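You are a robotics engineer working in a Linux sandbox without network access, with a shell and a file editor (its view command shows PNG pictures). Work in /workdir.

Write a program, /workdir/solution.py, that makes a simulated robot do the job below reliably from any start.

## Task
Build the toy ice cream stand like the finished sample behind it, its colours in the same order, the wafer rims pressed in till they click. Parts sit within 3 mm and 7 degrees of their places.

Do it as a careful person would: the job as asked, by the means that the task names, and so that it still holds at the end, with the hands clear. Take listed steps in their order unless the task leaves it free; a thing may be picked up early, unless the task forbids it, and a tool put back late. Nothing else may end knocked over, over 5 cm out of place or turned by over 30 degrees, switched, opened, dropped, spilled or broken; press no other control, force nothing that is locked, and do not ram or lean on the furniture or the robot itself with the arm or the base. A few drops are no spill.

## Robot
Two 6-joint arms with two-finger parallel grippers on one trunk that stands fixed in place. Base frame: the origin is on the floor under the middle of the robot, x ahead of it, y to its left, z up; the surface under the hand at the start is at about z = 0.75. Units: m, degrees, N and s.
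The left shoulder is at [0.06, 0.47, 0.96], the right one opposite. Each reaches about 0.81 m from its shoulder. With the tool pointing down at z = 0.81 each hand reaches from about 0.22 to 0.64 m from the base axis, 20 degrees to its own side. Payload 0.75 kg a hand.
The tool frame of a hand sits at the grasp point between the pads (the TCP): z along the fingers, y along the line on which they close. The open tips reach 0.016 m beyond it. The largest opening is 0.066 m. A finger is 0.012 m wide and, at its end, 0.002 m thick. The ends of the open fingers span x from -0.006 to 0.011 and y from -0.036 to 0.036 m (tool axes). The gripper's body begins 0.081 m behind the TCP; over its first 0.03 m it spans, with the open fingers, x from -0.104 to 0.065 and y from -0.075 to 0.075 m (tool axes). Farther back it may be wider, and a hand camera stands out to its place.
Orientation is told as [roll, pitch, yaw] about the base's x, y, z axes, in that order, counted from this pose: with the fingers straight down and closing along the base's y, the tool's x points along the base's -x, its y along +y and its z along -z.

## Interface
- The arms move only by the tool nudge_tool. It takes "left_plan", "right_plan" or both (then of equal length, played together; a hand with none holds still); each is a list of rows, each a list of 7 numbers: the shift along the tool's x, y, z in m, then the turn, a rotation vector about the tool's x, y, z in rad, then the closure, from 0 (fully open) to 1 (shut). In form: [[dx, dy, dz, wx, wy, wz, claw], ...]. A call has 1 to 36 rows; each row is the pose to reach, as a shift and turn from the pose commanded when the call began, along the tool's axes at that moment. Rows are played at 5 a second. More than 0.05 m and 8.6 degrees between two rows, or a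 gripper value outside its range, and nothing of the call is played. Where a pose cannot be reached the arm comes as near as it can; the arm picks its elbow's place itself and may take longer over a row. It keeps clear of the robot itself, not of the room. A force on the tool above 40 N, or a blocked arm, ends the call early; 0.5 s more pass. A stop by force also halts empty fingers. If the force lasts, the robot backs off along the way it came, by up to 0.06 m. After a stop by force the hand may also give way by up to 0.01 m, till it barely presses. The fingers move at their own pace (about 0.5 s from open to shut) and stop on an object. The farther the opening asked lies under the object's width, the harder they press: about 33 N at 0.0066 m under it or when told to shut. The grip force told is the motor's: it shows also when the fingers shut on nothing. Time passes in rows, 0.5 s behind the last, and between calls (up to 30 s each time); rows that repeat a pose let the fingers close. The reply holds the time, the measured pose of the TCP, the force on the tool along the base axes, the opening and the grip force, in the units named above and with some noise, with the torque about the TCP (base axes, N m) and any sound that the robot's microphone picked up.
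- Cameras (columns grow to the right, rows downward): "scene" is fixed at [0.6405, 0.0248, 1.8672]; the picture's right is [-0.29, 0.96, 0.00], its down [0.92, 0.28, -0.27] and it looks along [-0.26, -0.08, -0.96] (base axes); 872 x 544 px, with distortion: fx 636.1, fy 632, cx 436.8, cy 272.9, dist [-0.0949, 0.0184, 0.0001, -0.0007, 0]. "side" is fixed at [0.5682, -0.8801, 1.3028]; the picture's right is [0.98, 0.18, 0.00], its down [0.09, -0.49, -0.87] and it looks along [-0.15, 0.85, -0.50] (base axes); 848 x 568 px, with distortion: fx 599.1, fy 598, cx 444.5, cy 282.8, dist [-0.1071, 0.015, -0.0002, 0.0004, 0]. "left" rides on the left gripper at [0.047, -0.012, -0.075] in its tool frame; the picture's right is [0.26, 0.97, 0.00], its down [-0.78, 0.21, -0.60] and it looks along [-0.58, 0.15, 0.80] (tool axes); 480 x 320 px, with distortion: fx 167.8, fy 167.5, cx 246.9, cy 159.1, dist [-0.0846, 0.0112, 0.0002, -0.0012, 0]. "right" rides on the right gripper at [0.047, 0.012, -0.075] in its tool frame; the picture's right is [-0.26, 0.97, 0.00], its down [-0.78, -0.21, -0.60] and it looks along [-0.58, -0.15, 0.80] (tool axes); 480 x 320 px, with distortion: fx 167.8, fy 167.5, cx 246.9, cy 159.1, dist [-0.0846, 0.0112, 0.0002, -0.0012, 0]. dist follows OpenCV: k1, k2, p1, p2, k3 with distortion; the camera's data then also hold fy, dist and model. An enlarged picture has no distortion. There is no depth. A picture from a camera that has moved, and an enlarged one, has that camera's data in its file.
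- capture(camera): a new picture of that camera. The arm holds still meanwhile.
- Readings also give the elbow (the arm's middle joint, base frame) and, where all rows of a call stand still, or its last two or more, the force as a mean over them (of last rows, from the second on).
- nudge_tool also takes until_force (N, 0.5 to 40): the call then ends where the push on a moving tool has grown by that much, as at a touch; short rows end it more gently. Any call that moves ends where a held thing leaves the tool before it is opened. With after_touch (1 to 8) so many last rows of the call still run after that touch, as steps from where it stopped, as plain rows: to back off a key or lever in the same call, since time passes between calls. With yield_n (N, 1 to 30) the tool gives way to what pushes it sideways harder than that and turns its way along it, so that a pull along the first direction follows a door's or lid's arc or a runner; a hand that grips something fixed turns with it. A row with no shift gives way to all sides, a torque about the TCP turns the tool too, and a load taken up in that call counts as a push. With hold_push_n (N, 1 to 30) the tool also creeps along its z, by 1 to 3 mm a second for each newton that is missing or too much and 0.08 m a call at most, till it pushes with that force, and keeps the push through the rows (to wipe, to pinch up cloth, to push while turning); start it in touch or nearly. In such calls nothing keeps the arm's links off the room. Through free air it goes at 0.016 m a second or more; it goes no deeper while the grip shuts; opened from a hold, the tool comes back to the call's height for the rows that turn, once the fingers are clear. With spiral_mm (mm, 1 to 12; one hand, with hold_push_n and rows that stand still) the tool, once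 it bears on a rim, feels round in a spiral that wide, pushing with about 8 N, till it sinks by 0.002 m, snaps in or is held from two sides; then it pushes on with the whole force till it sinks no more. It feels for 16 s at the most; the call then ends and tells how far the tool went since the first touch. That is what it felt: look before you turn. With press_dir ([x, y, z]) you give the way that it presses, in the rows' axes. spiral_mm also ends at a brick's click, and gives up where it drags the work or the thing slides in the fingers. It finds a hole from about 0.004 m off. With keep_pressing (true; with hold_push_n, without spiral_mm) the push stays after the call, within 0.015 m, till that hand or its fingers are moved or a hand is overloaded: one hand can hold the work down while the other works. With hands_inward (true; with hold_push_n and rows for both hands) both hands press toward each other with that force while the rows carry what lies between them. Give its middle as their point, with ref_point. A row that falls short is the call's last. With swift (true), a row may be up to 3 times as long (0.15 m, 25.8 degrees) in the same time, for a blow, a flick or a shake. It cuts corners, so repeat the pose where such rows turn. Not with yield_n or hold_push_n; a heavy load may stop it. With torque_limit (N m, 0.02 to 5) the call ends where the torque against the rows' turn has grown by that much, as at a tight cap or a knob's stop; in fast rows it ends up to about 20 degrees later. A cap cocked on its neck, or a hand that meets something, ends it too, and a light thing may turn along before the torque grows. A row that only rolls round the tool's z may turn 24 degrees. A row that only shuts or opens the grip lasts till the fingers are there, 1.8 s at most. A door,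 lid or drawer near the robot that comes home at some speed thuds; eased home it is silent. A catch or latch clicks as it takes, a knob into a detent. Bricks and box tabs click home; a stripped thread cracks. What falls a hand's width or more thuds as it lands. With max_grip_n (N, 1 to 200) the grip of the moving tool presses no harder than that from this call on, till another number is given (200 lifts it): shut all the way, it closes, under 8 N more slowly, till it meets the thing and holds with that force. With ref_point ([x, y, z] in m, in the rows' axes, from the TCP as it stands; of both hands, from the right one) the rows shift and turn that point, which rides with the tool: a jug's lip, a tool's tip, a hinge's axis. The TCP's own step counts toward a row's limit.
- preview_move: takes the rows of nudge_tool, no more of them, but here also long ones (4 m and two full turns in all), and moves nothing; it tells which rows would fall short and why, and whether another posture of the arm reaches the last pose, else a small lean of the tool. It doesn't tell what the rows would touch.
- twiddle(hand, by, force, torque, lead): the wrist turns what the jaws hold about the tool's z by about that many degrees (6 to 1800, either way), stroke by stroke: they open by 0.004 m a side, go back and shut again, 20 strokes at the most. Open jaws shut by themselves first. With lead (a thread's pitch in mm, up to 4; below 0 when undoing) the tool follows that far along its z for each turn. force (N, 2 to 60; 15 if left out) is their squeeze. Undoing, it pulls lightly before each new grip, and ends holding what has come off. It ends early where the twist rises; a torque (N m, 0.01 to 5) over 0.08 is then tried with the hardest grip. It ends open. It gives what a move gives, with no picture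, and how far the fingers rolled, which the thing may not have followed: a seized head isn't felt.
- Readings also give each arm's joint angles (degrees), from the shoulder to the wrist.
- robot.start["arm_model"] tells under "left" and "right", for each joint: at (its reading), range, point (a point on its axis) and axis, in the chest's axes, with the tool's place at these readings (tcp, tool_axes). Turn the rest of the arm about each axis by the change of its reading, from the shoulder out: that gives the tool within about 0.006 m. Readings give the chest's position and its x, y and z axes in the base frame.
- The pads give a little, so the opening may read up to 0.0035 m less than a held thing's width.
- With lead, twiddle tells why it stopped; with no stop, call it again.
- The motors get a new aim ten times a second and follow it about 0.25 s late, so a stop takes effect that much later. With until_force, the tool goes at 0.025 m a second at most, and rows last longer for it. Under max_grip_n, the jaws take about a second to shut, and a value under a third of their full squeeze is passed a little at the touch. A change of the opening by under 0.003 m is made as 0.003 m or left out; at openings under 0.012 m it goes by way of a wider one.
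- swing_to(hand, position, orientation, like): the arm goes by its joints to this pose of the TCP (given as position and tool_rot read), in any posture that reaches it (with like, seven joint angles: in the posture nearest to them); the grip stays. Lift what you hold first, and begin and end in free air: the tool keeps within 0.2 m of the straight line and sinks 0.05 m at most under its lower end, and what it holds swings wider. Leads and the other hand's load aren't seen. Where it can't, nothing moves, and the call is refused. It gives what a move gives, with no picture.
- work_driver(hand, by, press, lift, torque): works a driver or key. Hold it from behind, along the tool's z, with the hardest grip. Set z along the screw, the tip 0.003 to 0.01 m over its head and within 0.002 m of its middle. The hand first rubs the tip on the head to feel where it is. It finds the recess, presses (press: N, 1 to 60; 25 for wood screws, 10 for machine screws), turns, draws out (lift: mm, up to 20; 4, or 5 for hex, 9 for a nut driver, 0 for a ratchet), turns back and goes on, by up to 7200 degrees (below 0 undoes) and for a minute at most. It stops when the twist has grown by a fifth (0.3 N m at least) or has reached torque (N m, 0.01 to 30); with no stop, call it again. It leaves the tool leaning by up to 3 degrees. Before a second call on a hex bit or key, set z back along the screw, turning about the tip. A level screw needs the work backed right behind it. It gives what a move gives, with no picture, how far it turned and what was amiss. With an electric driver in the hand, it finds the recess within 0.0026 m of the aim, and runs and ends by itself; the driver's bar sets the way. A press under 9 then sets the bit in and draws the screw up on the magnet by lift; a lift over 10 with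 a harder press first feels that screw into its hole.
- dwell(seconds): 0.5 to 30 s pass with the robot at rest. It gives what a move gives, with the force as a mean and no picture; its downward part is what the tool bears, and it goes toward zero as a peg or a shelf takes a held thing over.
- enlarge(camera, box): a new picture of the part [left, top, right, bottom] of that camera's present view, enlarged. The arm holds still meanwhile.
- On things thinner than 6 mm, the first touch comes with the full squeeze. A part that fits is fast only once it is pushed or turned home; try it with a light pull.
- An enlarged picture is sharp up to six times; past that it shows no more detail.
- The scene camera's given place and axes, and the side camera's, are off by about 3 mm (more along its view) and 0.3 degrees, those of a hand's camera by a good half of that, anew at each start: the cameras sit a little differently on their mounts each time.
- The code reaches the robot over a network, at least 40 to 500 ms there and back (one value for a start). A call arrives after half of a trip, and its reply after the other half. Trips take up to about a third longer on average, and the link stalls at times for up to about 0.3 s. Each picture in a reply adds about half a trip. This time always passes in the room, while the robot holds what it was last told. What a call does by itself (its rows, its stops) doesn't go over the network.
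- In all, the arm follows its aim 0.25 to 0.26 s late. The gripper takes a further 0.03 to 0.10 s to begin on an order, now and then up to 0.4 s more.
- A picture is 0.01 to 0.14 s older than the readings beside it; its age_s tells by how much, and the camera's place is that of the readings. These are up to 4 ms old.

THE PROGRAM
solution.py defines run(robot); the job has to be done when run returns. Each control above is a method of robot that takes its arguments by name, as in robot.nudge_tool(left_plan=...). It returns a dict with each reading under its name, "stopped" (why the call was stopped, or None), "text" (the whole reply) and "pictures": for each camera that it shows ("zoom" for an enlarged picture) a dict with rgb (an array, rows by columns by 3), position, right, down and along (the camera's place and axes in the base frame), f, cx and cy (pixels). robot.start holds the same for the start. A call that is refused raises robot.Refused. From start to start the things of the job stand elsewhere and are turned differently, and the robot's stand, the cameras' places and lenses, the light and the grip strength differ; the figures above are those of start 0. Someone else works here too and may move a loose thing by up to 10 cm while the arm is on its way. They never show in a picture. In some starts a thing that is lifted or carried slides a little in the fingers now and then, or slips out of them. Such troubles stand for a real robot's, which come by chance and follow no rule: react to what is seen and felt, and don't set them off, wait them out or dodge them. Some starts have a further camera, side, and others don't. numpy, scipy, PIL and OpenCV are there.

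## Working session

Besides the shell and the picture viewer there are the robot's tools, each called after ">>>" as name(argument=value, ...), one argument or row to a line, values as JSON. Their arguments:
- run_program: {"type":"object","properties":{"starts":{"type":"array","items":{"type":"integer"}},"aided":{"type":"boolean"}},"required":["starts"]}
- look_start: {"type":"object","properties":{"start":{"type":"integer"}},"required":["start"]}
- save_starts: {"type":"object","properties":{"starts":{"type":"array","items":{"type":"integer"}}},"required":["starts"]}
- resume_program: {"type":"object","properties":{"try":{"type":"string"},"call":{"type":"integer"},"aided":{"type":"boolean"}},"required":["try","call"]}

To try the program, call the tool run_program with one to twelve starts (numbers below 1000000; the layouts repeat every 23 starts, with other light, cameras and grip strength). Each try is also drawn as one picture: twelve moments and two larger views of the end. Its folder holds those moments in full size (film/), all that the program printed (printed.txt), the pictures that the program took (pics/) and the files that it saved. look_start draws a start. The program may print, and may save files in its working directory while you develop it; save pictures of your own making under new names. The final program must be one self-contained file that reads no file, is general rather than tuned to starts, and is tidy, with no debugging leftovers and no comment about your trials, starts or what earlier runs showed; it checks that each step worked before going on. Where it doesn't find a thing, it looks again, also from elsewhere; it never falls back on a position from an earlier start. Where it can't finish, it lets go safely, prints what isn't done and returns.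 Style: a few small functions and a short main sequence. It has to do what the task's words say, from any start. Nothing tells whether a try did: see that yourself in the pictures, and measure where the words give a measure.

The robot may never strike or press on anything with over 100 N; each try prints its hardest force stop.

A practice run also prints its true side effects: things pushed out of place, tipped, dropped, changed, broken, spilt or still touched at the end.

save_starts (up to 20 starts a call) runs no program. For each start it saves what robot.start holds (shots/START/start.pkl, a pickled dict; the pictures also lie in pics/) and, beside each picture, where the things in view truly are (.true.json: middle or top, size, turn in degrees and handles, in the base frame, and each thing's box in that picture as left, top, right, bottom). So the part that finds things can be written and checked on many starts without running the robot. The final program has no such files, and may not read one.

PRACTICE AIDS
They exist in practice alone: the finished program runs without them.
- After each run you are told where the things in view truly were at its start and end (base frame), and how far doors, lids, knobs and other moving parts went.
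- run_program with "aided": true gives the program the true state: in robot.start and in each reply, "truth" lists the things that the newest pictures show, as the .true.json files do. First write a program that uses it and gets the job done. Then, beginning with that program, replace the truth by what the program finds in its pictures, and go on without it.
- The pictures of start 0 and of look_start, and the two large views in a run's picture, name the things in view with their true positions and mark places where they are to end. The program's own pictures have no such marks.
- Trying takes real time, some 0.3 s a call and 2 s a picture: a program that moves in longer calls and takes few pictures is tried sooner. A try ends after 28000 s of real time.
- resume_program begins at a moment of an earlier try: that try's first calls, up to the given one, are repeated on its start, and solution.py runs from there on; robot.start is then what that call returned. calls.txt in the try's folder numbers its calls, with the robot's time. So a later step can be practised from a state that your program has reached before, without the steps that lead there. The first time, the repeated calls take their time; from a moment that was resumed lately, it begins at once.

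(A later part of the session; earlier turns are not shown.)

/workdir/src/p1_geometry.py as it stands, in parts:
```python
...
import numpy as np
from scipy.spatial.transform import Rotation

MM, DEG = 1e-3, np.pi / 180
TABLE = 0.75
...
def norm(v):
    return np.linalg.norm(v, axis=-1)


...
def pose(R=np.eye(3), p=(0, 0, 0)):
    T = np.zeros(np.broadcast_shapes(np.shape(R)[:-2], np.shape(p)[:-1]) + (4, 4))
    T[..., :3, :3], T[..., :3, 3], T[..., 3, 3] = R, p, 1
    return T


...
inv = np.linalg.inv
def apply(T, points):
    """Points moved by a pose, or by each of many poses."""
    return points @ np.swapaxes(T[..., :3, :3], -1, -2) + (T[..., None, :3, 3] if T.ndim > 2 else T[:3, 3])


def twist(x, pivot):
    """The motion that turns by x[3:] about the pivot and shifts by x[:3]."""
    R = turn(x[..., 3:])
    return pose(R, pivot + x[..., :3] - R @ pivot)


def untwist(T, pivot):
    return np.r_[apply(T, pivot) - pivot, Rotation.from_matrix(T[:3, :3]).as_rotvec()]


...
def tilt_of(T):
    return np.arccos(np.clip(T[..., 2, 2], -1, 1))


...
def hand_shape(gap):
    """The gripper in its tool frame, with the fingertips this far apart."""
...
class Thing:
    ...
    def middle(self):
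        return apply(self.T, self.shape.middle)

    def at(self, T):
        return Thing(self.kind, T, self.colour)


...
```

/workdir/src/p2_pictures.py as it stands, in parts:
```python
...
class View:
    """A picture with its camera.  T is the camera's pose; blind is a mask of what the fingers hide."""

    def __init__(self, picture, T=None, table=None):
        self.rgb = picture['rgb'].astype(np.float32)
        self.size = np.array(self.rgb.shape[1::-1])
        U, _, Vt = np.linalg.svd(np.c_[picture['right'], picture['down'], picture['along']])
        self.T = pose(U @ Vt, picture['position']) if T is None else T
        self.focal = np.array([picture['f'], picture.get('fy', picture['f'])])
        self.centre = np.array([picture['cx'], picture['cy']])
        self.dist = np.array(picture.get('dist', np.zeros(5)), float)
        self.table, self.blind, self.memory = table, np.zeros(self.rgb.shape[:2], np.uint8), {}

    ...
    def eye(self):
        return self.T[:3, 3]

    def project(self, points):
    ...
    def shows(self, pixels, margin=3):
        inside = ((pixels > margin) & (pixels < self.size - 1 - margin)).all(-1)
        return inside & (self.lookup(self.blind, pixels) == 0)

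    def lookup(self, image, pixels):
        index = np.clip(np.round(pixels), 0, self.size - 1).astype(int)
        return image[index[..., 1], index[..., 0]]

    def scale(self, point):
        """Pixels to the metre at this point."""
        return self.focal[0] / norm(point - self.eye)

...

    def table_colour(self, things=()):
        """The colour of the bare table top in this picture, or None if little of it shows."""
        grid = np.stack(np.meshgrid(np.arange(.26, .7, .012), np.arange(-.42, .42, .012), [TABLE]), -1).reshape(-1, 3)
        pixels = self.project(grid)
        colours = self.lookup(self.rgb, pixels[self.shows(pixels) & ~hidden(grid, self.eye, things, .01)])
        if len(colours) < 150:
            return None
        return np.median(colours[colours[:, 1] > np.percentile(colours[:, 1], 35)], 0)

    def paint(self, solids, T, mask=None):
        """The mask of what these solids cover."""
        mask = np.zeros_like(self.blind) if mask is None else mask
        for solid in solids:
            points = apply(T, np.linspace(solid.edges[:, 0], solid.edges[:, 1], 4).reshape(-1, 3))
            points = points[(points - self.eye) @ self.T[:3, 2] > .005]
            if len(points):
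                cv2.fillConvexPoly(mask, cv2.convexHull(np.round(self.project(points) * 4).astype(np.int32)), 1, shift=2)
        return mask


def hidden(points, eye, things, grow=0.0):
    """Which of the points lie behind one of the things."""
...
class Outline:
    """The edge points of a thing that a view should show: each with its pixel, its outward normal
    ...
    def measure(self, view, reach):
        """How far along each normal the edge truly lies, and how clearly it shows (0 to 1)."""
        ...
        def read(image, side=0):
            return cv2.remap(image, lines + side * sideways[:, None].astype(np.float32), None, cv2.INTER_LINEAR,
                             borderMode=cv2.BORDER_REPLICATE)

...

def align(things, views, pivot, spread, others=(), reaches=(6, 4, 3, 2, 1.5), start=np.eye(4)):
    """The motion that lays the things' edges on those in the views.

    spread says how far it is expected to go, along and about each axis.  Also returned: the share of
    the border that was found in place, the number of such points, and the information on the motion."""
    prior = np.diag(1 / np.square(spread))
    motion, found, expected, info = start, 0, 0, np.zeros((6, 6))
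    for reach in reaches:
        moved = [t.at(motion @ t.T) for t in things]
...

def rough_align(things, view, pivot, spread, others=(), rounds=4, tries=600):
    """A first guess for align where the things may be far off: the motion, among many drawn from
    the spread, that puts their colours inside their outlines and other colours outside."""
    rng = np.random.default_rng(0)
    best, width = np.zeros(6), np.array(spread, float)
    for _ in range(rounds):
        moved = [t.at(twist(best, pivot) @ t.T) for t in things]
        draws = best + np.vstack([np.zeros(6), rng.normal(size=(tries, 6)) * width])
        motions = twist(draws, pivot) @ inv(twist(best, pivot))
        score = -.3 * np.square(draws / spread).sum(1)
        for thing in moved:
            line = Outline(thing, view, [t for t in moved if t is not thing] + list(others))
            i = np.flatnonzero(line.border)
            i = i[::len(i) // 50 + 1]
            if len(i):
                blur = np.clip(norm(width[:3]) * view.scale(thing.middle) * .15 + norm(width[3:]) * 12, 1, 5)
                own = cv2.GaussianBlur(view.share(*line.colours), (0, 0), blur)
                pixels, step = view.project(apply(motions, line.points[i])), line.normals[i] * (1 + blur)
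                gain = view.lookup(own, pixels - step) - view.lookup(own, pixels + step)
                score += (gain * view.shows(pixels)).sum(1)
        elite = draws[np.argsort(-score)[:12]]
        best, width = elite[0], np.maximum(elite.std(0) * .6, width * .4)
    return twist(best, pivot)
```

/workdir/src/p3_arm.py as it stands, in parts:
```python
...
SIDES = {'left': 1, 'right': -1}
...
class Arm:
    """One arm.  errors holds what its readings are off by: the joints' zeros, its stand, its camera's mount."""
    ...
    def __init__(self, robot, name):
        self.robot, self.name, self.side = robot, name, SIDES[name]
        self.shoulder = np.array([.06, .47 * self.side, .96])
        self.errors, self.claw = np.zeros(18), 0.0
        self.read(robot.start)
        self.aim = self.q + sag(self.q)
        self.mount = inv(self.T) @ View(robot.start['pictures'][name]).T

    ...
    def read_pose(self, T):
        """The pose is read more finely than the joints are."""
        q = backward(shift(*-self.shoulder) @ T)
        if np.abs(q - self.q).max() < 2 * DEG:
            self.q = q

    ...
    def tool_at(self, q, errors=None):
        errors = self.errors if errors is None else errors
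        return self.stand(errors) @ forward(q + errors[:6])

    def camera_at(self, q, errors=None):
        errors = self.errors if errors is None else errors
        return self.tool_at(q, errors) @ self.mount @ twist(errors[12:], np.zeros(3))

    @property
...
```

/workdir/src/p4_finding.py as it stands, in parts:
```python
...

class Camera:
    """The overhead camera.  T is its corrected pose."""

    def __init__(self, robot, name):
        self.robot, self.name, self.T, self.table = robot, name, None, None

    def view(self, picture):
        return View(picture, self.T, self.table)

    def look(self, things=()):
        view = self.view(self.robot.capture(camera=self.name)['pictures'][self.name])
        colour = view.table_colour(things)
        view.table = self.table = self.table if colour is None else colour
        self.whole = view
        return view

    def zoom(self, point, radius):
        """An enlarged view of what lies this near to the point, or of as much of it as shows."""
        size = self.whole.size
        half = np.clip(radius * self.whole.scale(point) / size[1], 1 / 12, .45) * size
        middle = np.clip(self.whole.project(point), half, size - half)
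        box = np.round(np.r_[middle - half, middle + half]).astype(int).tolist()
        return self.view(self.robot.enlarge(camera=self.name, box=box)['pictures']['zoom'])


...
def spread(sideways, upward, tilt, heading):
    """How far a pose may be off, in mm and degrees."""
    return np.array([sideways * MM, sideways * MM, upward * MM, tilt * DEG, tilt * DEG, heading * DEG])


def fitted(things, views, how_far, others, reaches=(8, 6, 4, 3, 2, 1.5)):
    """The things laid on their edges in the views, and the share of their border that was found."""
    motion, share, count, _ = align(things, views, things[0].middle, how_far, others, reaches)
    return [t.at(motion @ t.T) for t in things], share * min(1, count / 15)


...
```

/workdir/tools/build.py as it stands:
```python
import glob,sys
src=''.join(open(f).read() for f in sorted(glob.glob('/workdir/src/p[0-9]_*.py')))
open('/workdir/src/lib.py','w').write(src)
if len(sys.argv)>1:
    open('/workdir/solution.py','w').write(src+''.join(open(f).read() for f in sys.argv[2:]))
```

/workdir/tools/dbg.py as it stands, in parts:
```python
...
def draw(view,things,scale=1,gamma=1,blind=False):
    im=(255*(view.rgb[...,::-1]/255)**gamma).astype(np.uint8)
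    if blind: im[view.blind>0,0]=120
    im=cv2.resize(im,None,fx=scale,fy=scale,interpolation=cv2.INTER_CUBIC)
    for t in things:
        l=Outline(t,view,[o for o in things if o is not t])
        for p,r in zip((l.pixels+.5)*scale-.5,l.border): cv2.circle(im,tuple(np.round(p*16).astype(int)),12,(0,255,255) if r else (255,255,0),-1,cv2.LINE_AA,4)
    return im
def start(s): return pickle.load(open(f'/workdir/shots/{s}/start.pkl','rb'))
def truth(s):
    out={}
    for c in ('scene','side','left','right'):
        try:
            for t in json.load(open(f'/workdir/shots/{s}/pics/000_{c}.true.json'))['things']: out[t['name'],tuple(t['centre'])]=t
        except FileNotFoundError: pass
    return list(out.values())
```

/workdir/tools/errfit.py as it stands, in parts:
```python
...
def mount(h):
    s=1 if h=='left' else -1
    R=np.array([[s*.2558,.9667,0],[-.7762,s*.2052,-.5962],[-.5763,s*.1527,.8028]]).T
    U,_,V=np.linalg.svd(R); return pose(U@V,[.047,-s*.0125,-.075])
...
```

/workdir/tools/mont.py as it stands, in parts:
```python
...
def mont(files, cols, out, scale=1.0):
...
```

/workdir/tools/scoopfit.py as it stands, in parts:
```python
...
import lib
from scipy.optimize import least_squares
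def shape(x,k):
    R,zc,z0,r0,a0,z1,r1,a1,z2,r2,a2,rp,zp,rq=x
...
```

View /workdir/v/a.png

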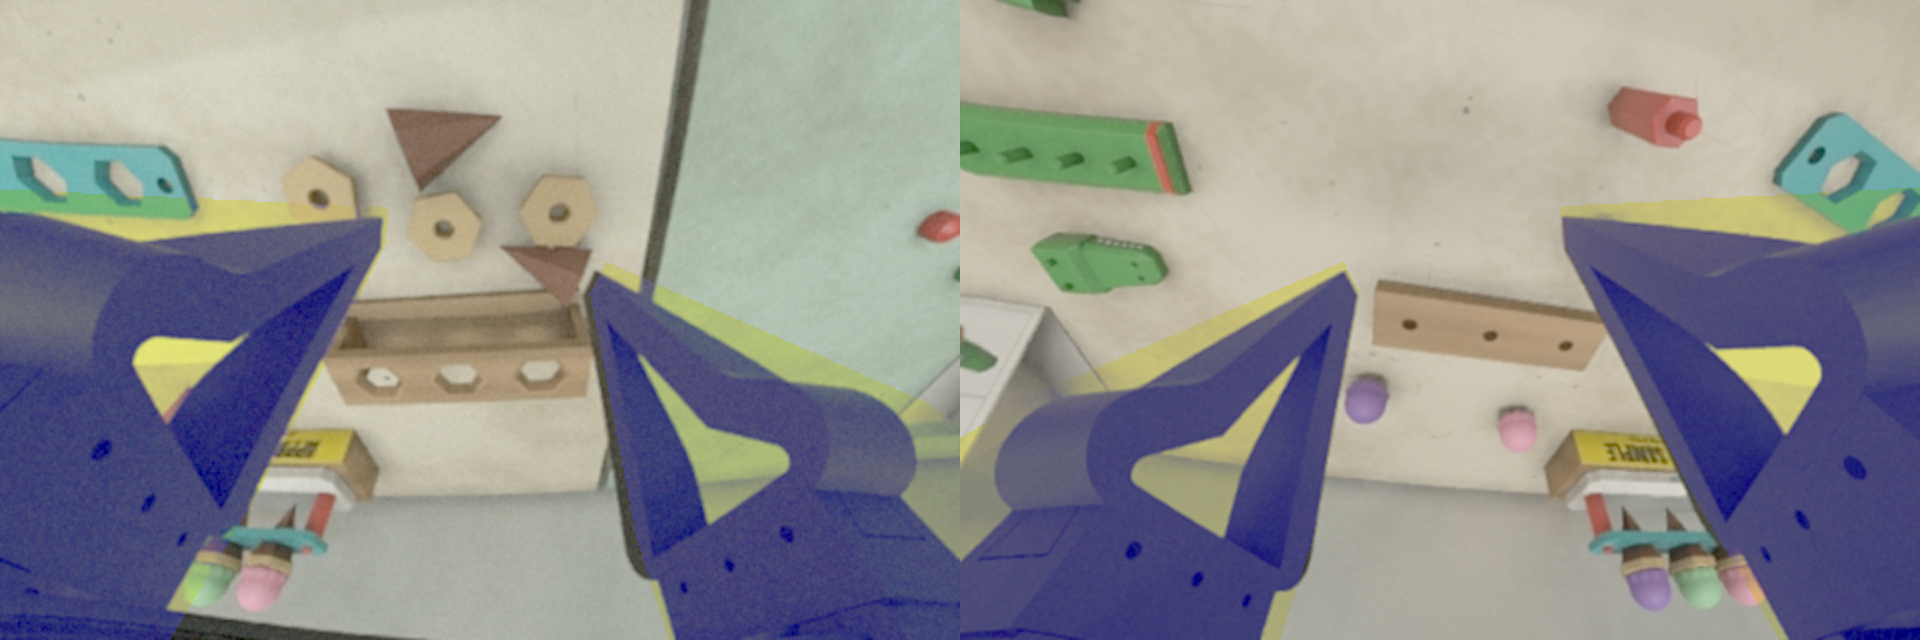

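```bash
cd /workdir; python - <<'E'
import re
s=open('src/p2_pictures.py').read()
a=s.index("def align("); b=s.index("def rough_align(")
new='''def edge_rows(thing, view, others, reach, motions):
    """One row for each edge point: how far the motions (each of size TINY) shift it in the picture, how far
    it is off, its weight, and whether it is on the border and shows clearly."""
    line = Outline(thing, view, [t for t in others if t is not thing])
    if not len(line.points):
        return np.zeros((0, len(motions) + 4))
    slopes = ((view.project(apply(motions, line.points)) - line.pixels) * line.normals).sum(2).T / TINY
    offsets, clear = line.measure(view, reach)
    density = np.clip(view.scale(line.points) * line.length * MM, .05, 1)
    return np.c_[slopes, offsets, clear * density, line.border, clear > .15]


def best_step(rows, reach, spread, so_far):
    """The step that fits most of the rows, and which of them it fits."""
    J, offsets, weights = rows[:, :-4], rows[:, -4], rows[:, -3]
    x, prior = np.zeros(len(spread)), np.diag(1 / np.square(spread))
    for width in (reach, reach * .6, reach * .4, reach * .4):
        w = weights / (1 + ((offsets - J @ x) / width) ** 2) ** 2 / (.5 + .15 * reach) ** 2
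        x = np.linalg.solve(J.T @ (J * w[:, None]) + prior, J.T @ (w * offsets) - prior @ so_far)
    return x, (np.abs(offsets - J @ x) < 1.2) & (rows[:, -1] > 0)


def align(things, views, pivot, spread, others=(), reaches=(6, 4, 3, 2, 1.5), start=np.eye(4)):
    """The motion that lays the things' edges on those in the views; spread says how far it is expected to
    go, along and about each axis.  Also returned: the share of their border that was found in place."""
    motion = start
    for reach in reaches:
        moved = [t.at(motion @ t.T) for t in things]
        rows = np.vstack([edge_rows(thing, view, moved + list(others), reach, twist(np.eye(6) * TINY, pivot))
                          for view in views for thing in moved])
        x, found = best_step(rows, reach, spread, untwist(motion, pivot))
        motion = twist(x, pivot) @ motion
    return motion, (found * rows[:, -2]).sum() / max(rows[:, -2].sum(), 15)


'''
s=s[:a]+new+s[b:]
s=s.replace("self.table, self.blind, self.memory = table,","self.camera, self.q = camera, None\n        self.table, self.blind, self.memory = camera and camera.table,")
s=s.replace("def __init__(self, picture, T=None, table=None):","def __init__(self, picture, camera=None):")
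s=s.replace("pose(U @ Vt, picture['position']) if T is None else T","pose(U @ Vt, picture['position'])")
s=s.replace('''"""A picture with its camera.  T is the camera's pose; blind is a mask of what the fingers hide."""''','''"""A picture.  T is its camera's pose, q the joint angles of a hand camera's arm, blind what the fingers hide."""''')
open('src/p2_pictures.py','w').write(s)
s=open('src/p1_geometry.py').read()
s=s.replace("MM, DEG = 1e-3, np.pi / 180","MM, DEG, TINY = 1e-3, np.pi / 180, 1e-5")
s=s.replace("from scipy.spatial.transform","from scipy.optimize import least_squares\nfrom scipy.spatial.transform")
open('src/p1_geometry.py','w').write(s)

s=open('src/p3_arm.py').read()
s=s.replace("self.errors, self.claw = np.zeros(18), 0.0","self.errors, self.claw, self.table = np.zeros(18), 0.0, None")
s=s.replace('''    def camera_at(self, q, errors=None):
        errors = self.errors if errors is None else errors
        return self.tool_at(q, errors) @ self.mount @ twist(errors[12:], np.zeros(3))
''','''    def camera_at(self, q, errors):
        return self.tool_at(q, errors) @ self.mount @ twist(errors[12:], np.zeros(3))

    def look(self, things):
        """A picture from the hand's camera."""
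        view = View(self.robot.capture(camera=self.name)['pictures'][self.name], self)
        self.read_pose(view.T @ inv(self.mount))
        view.q, view.T = self.q, self.camera_at(self.q, self.errors)
        view.blind = cv2.dilate(view.paint(hand_shape(self.gap)[:2], self.T), np.ones((7, 7)))
        return view.lit(things)
''')
open('src/p3_arm.py','w').write(s)

s=open('src/p2_pictures.py').read()
a=s.index("    def table_colour("); b=s.index("    def paint(")
s=s[:a]+'''    def lit(self, things):
        """Takes the colour of the bare table top as the measure of all colours, if enough of it shows."""
        grid = np.stack(np.meshgrid(np.arange(.26, .7, .012), np.arange(-.42, .42, .012), [TABLE]), -1).reshape(-1, 3)
        pixels = self.project(grid)
        colours = self.lookup(self.rgb, pixels[self.shows(pixels) & ~hidden(grid, self.eye, things, .01)])
        if len(colours) < 150:
            colours = self.rgb[self.blind == 0] if self.table is None else np.array([self.table])
        self.table = self.camera.table = np.median(colours[colours[:, 1] >= np.percentile(colours[:, 1], 35)], 0)
        return self

'''+s[b:]
open('src/p2_pictures.py','w').write(s)

s=open('src/p4_finding.py').read()
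a=s.index("class Camera:"); b=s.index("    def zoom(")
s=s[:a]+'''class Camera:
    """The overhead camera.  errors holds what its given pose is off by."""

    SPREAD = np.r_[.003, .003, .006, [.3 * DEG] * 3]

    def __init__(self, robot):
        self.robot, self.errors, self.table, self.whole = robot, np.zeros(6), None, None
        self.mount = View(robot.start['pictures']['scene']).T

    def camera_at(self, _, errors):
        return self.mount @ twist(errors, np.zeros(3))

    def view(self, picture):
        view = View(picture, self)
        view.T = self.camera_at(None, self.errors)
        return view

    def look(self, things):
        self.whole = self.view(self.robot.capture(camera='scene')['pictures']['scene']).lit(things)
        return self.whole

'''+s[b:]
s=s.replace('''    motion, share, count, _ = align(things, views, things[0].middle, how_far, others, reaches)
    return [t.at(motion @ t.T) for t in things], share * min(1, count / 15)''','''    motion, share = align(things, views, things[0].middle, how_far, others, reaches)
    return [t.at(motion @ t.T) for t in things], share''')
open('src/p4_finding.py','w').write(s)
E
cat > src/p5_calibration.py <<'E'


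# ---------------------------------------------------------------- calibration

PARK = np.array([30, -28, 116, 0, 92, 0]) * DEG
LOOKOUTS = np.array([(-21, -5, 122, 0, 63, 0), (-10, 6, 116, -42, 53, -150), (-55, 34, 72, 20, 43, -120),
                     (-64, 4, 117, 35, 61, -60), (-32, 26, 80, 0, 93, -22), (-39, 25, 86, -6, 35, 0),
                     (-60, 28, 76, 0, 77, 90), (-27, 4, 121, 16, 20, 129)]) * DEG


def first_errors(arm, views, things):
    """The arm's errors roughly, from where each of its pictures seems to have been taken."""
    seen = []
    for view in views:
        view.T = arm.camera_at(view.q, arm.errors)
        sure = sum(share > .6 for _, _, share in seen) >= 3
        pivot, how_far = apply(view.T, np.array([0, 0, -.03])), spread(4, 4, 1, 1) if sure else spread(10, 10, 3.5, 3.5)
        motion, share = align(things, [view], pivot, how_far, start=rough_align(things, view, pivot, how_far))
        seen.append((view.q, inv(motion) @ view.T, share))

        def misses(errors):
            off = [untwist(inv(T) @ arm.camera_at(q, errors), np.zeros(3)) * share ** 2 for q, T, share in seen]
            return np.r_[(off / spread(2, 2, .4, .4)).ravel(), errors / arm.SPREAD]

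        arm.errors = least_squares(misses, arm.errors, x_scale=arm.SPREAD, loss='soft_l1').x
    return seen


def leeway(thing):
    """How far a thing may be from where the overhead camera saw it."""
    return spread(4, 4, 5, 5) if tilt_of(thing.T) > 5 * DEG else spread(4, .1, .02, 5)


def adjust(cameras, views, bodies, reaches=(3, 2, 1.5, 1.5)):
    """Fits the errors of all cameras and the poses of all bodies (lists of things) to the views at once."""
    spreads = [camera.SPREAD for camera in cameras] + [leeway(body[0]) for body in bodies]
    columns = np.split(np.arange(sum(map(len, spreads))), np.cumsum(list(map(len, spreads)))[:-1])
    x = np.concatenate([camera.errors for camera in cameras] + [np.zeros(6)] * len(bodies))
    things = sum(bodies, [])
    for reach in reaches:
        rows = []
        for view in views:
            camera = view.camera
            view.T = camera.camera_at(view.q, camera.errors)
            jolts = view.T @ inv([camera.camera_at(view.q, camera.errors + d) for d in np.eye(len(camera.SPREAD)) * TINY])
            for body, own in zip(bodies, columns[len(cameras):]):
                motions = np.concatenate([jolts, twist(np.eye(6) * TINY, body[0].middle)])
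                part = np.vstack([edge_rows(thing, view, things, reach, motions) for thing in body])
                rows.append(np.zeros((len(part), len(x) + 4)))
                rows[-1][:, np.r_[columns[cameras.index(camera)], own, -4:0]] = part
        step, found = best_step(np.vstack(rows), reach, np.concatenate(spreads), x)
        x += step
        for camera, own in zip(cameras, columns):
            camera.errors = x[own]
        for body, own in zip(bodies, columns[len(cameras):]):
            motion = twist(step[own], body[0].middle)
            for thing in body:
                thing.T = motion @ thing.T
    for view in views:
        view.T = view.camera.camera_at(view.q, view.camera.errors)
    return found.mean()
E
python tools/build.py
cat > tools/t_cal.py <<'E'
import sys; sys.path[:0]=['/workdir/tools']
from fake import *
K={'stand base':'base','cone deck':'deck','stand pillar':'pillar','wafer cone':'cone','wafer rim':'rim','ice cream scoop':'scoop','wooden cone stand':'rack','peg board':'board'}
class F2(Fake):
    def __init__(s,n):
        super().__init__(n); s.start['pictures']['scene']=s.d['scene']; s.h={h:[x for x in s.d['hand'] if x[0]==h] for h in SIDES}
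    def capture(s,camera): return {'pictures':{camera:s.d['scene'] if camera=='scene' else s.cur}}
def one(n):
    t0=time.time(); r=F2(n); cam=Camera(r); cam.look([]); known=[Thing(*k) for k in pickle.load(open(f'v/known{n}.pkl','rb'))]
    arms=[Arm(r,h) for h in SIDES]; views=[]; txt=[]
    for a in arms:
        vs=[]
        for _,q,gap,pic in r.h[a.name]: a.q=q; r.cur=pic; vs.append(a.look(known))
        seen=first_errors(a,vs,known); views+=vs; txt.append(str([int(s[2]*100) for s in seen]))
    t1=time.time()
    sv=[cam.zoom(np.array([x,y,.76]),.2) for x in (.33,.6) for y in (-.3,.3)]
    bodies=[known[:14]]+[[t] for t in known[14:]]
    res=[]
    def err():
        tr=[t for t in truth(n-46) if K.get(t['name']) not in (None,'cone') and t.get('tilt',0)==0]
        A=np.array([min([t for t in known[14:] if t.kind==K[x['name']]],key=lambda t:norm(t.middle[:2]-x['centre'][:2])).middle[:2] for x in tr])@[1,1j]; B=np.array([x['centre'][:2] for x in tr])@[1,1j]
        k=np.polyfit(A,B,1); return 'scale %.2f%% rms %.2f'%((abs(k[0])-1)*100,np.sqrt(np.mean(np.abs(np.polyval(k,A)-B)**2))*1000)
    e0=err(); m0=[a.errors[12:15]*1000 for a in arms]
    q=adjust([cam,*arms],views+sv,bodies)
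    txt.append(f'\n   {q:.2f} {e0} -> {err()} mount {m0[0]} {m0[1]} -> {arms[0].errors[12:15]*1000} {arms[1].errors[12:15]*1000} t {t1-t0:.0f} {time.time()-t1:.0f}')
    mont([draw(v,known,1) for v in views],4,f'v/c{n}.png')
    pickle.dump(([(t.kind,t.T,t.colour) for t in known],cam.errors,[a.errors for a in arms]),open(f'v/cal{n}.pkl','wb'))
    return str(n)+' '.join(txt)
if __name__=='__main__':
    from multiprocessing import Pool
    cv2.setNumThreads(1)
    for x in Pool(2).imap(one,[int(a) for a in sys.argv[1:]] or range(46,58)): print(x)
E
OMP_NUM_THREADS=1 python tools/t_cal.py
```

```text
multiprocessing.pool.RemoteTraceback: 
"""
Traceback (most recent call last):
  File "/workdir/tools/t_cal.py", line 16, in one
    sv=[cam.zoom(np.array([x,y,.76]),.2) for x in (.33,.6) for y in (-.3,.3)]
        ~~~~~~~~^^^^^^^^^^^^^^^^^^^^^^^^
  File "/workdir/src/lib.py", line 700, in zoom
    return self.view(self.robot.enlarge(camera=self.name, box=box)['pictures']['zoom'])
                                               ^^^^^^^^^
AttributeError: 'Camera' object has no attribute 'name'
"""

The above exception was the direct cause of the following exception:

Traceback (most recent call last):
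  File "/workdir/tools/t_cal.py", line 32, in <module>
    for x in Pool(2).imap(one,[int(a) for a in sys.argv[1:]] or range(46,58)): print(x)
             ~~~~~~~~~~~~^^^^^^^^^^^^^^^^^^^^^^^^^^^^^^^^^^^^^^^^^^^^^^^^^^^^
AttributeError: 'Camera' object has no attribute 'name'
```

```bash
cd /workdir; sed -i "s/enlarge(camera=self.name, box=box)/enlarge(camera='scene', box=box)/" src/p4_finding.py; python tools/build.py; OMP_NUM_THREADS=1 python tools/t_cal.py
```

```text
46[81, 83, 74, 65, 83, 74, 98, 69] [80, 89, 78, 77, 84, 72, 82, 81] 
   0.78 scale -0.52% rms 0.47 -> scale -0.07% rms 0.45 mount [ 1.27  0.54 -1.45] [ 0.51  0.3  -0.67] -> [ 2.5   0.6  -2.59] [ 0.23  0.23 -0.76] t 11 6
47[75, 92, 77, 71, 80, 75, 93, 79] [75, 84, 81, 72, 83, 73, 79, 76] 
   0.77 scale 0.22% rms 0.86 -> scale 0.06% rms 0.72 mount [ 0.81 -0.19 -3.71] [-1.05 -0.42 -3.68] -> [ 1.14  0.37 -0.66] [-0.87  0.02 -3.48] t 11 6
48[65, 86, 81, 72, 86, 74, 92, 78] [84, 89, 87, 78, 91, 82, 91, 81] 
   0.78 scale 0.19% rms 0.40 -> scale 0.10% rms 0.51 mount [ 1.11  0.03 -2.1 ] [ 0.37 -0.45  0.29] -> [ 2.09  1.16 -3.4 ] [ 0.31 -1.23  1.13] t 11 6
49[73, 92, 88, 72, 84, 78, 90, 79] [79, 88, 83, 78, 88, 80, 87, 82] 
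   0.79 scale -0.36% rms 0.93 -> scale -0.02% rms 0.86 mount [0.64 0.89 4.35] [ 0.43  0.01 -0.23] -> [1.79 0.93 4.8 ] [-0.1  -0.19 -0.64] t 11 6
50[68, 90, 80, 72, 83, 81, 97, 80] [77, 87, 82, 77, 87, 76, 82, 78] 
   0.77 scale -0.02% rms 0.54 -> scale 0.15% rms 0.54 mount [ 0.18  0.29 -2.65] [ 1.01 -0.23  0.81] -> [ 1.32  0.92 -4.95] [ 1.06 -0.29  0.75] t 11 6
51[54, 73, 63, 66, 58, 73, 95, 73] [78, 75, 80, 78, 93, 69, 77, 73] 
   0.72 scale 0.36% rms 0.48 -> scale 0.11% rms 0.47 mount [ 0.04 -0.26 -4.06] [-0.11  0.04 -1.39] -> [-0.31  1.19 -5.81] [ 0.37  0.4  -1.17] t 12 6
52[76, 92, 85, 73, 69, 77, 97, 75] [75, 88, 81, 81, 90, 77, 86, 76] 
   0.78 scale -0.32% rms 0.54 -> scale -0.06% rms 0.47 mount [ 0.57  1.71 -0.79] [-0.22  0.11 -1.63] -> [ 1.19  2.72 -1.25] [-1.14  0.93 -2.9 ] t 12 6
53[73, 95, 78, 78, 71, 77, 98, 77] [87, 89, 76, 82, 92, 74, 88, 76] 
   0.77 scale 0.17% rms 0.52 -> scale 0.07% rms 0.46 mount [ 0.17  0.52 -2.64] [0.79 0.12 0.09] -> [ 0.97  2.5  -3.64] [1.06 0.5  0.32] t 11 6
54[79, 92, 78, 74, 79, 78, 98, 79] [85, 85, 82, 80, 95, 73, 93, 72] 
   0.78 scale 0.24% rms 0.73 -> scale 0.05% rms 0.64 mount [ 1.32 -0.03 -3.86] [-0.48 -0.38  0.4 ] -> [ 2.14 -0.18 -2.9 ] [-0.14 -0.99  0.47] t 11 6
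55[67, 87, 79, 69, 74, 74, 92, 75] [82, 85, 84, 79, 82, 80, 93, 80] 
   0.77 scale -0.42% rms 0.71 -> scale 0.03% rms 0.67 mount [0.   0.   0.58] [ 2.44 -0.92 -1.04] -> [ 0.39 -0.84  0.37] [ 2.79 -2.1  -0.47] t 11 6
56[74, 87, 81, 72, 85, 77, 91, 75] [73, 90, 80, 77, 87, 79, 91, 83] 
   0.77 scale -0.00% rms 0.59 -> scale 0.01% rms 0.50 mount [-0.7  -0.55 -0.22] [ 1.4  -0.1  -1.97] -> [-0.32 -1.9   1.35] [ 1.69  0.21 -2.74] t 11 6
57[80, 92, 87, 76, 86, 84, 95, 79] [79, 89, 88, 79, 89, 81, 98, 79] 
   0.81 scale 0.05% rms 0.41 -> scale 0.03% rms 0.34 mount [0.2  0.43 1.57] [-0.57  0.39  1.31] -> [0.52 0.82 2.35] [-0.94  0.77  0.78] t 11 6
```

```bash
cd /workdir; cat > /tmp/f.py <<'E'
import sys; sys.path[:0]=['/workdir/tools']
from t_cal import *
ims=[]
for n in range(46,58):
    r=F2(n); _,_,E=pickle.load(open(f'v/cal{n}.pkl','rb'))
    for h,e in zip(SIDES,E):
        a=Arm(r,h); v=View(r.h[h][0][3]); v.T=a.mount@twist(e[12:],np.zeros(3))
        im=np.max([x[3]['rgb'] for x in r.h[h]],0)
        P=np.array([(10.3,33,16.5),(-.5,33,16.5),(10.3,-33,16.5),(-.5,-33,16.5)])*MM; px=v.project(P)
        row=[]
        for k in (0,2):
            c=px[k:k+2].mean(0); M=np.array([[5,0,60-5*c[0]],[0,5,75-5*c[1]]]); o=cv2.warpAffine(im[...,::-1],M,(120,150),flags=cv2.INTER_CUBIC)
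            for p in px[k:k+2]: cv2.circle(o,tuple(np.round(M@[*p,1]).astype(int)),2,(0,0,255),-1)
            row.append(o)
        ims+=row
mont(ims,12,'v/a.png')
E
python /tmp/f.py
```

```text
(no output)
```

View /workdir/v/a.png

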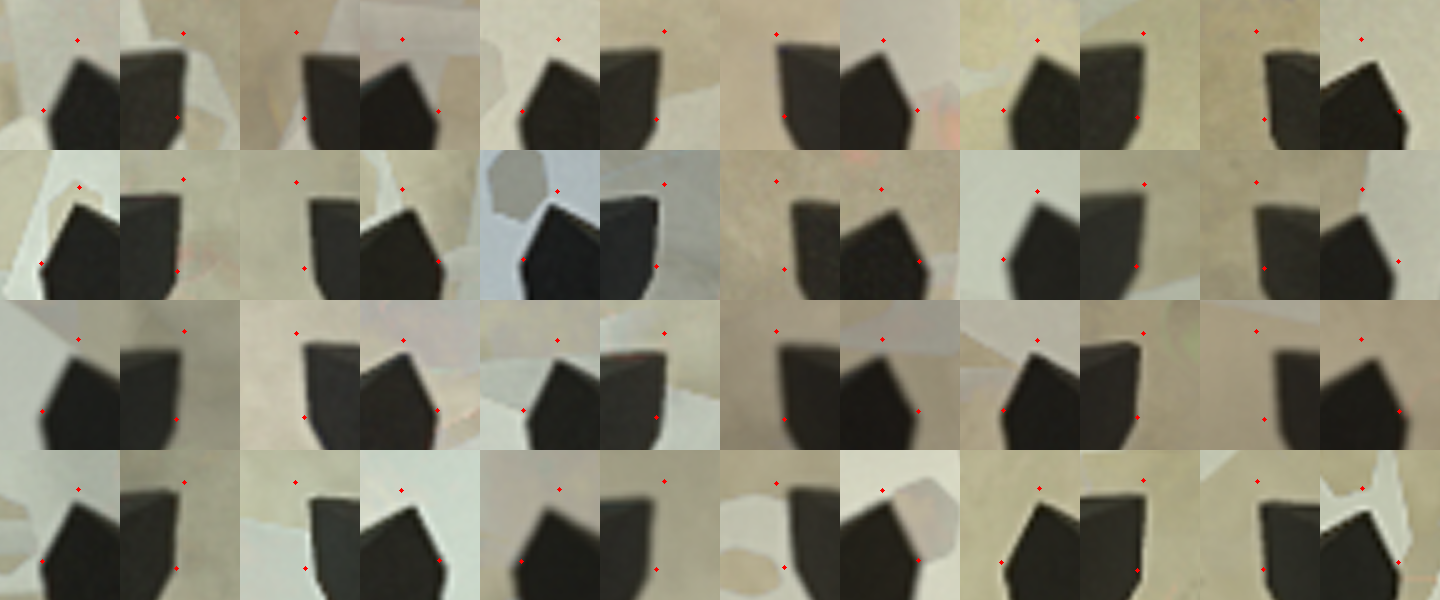

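```bash
cd /workdir
python - <<'E'
import sys; sys.path[:0]=['tools']
from t_cal import *
ims=[]
for n in range(46,58):
    r=F2(n); k,e,E=pickle.load(open(f'v/cal{n}.pkl','rb')); known=[Thing(*x) for x in k]
    cam=Camera(r); cam.errors=e; v=cam.look(known)
    X,Y=np.meshgrid(np.arange(.9,.1,-.002),np.arange(.75,-.75,-.002),indexing='ij')
    ims.append(cv2.remap(v.rgb.astype(np.uint8)[...,::-1],v.project(np.stack([X,Y,X*0+.76],-1)).astype(np.float32),None,cv2.INTER_LINEAR))
mont(ims,3,'v/a.png',.85)
E
```

```text
(no output)
```

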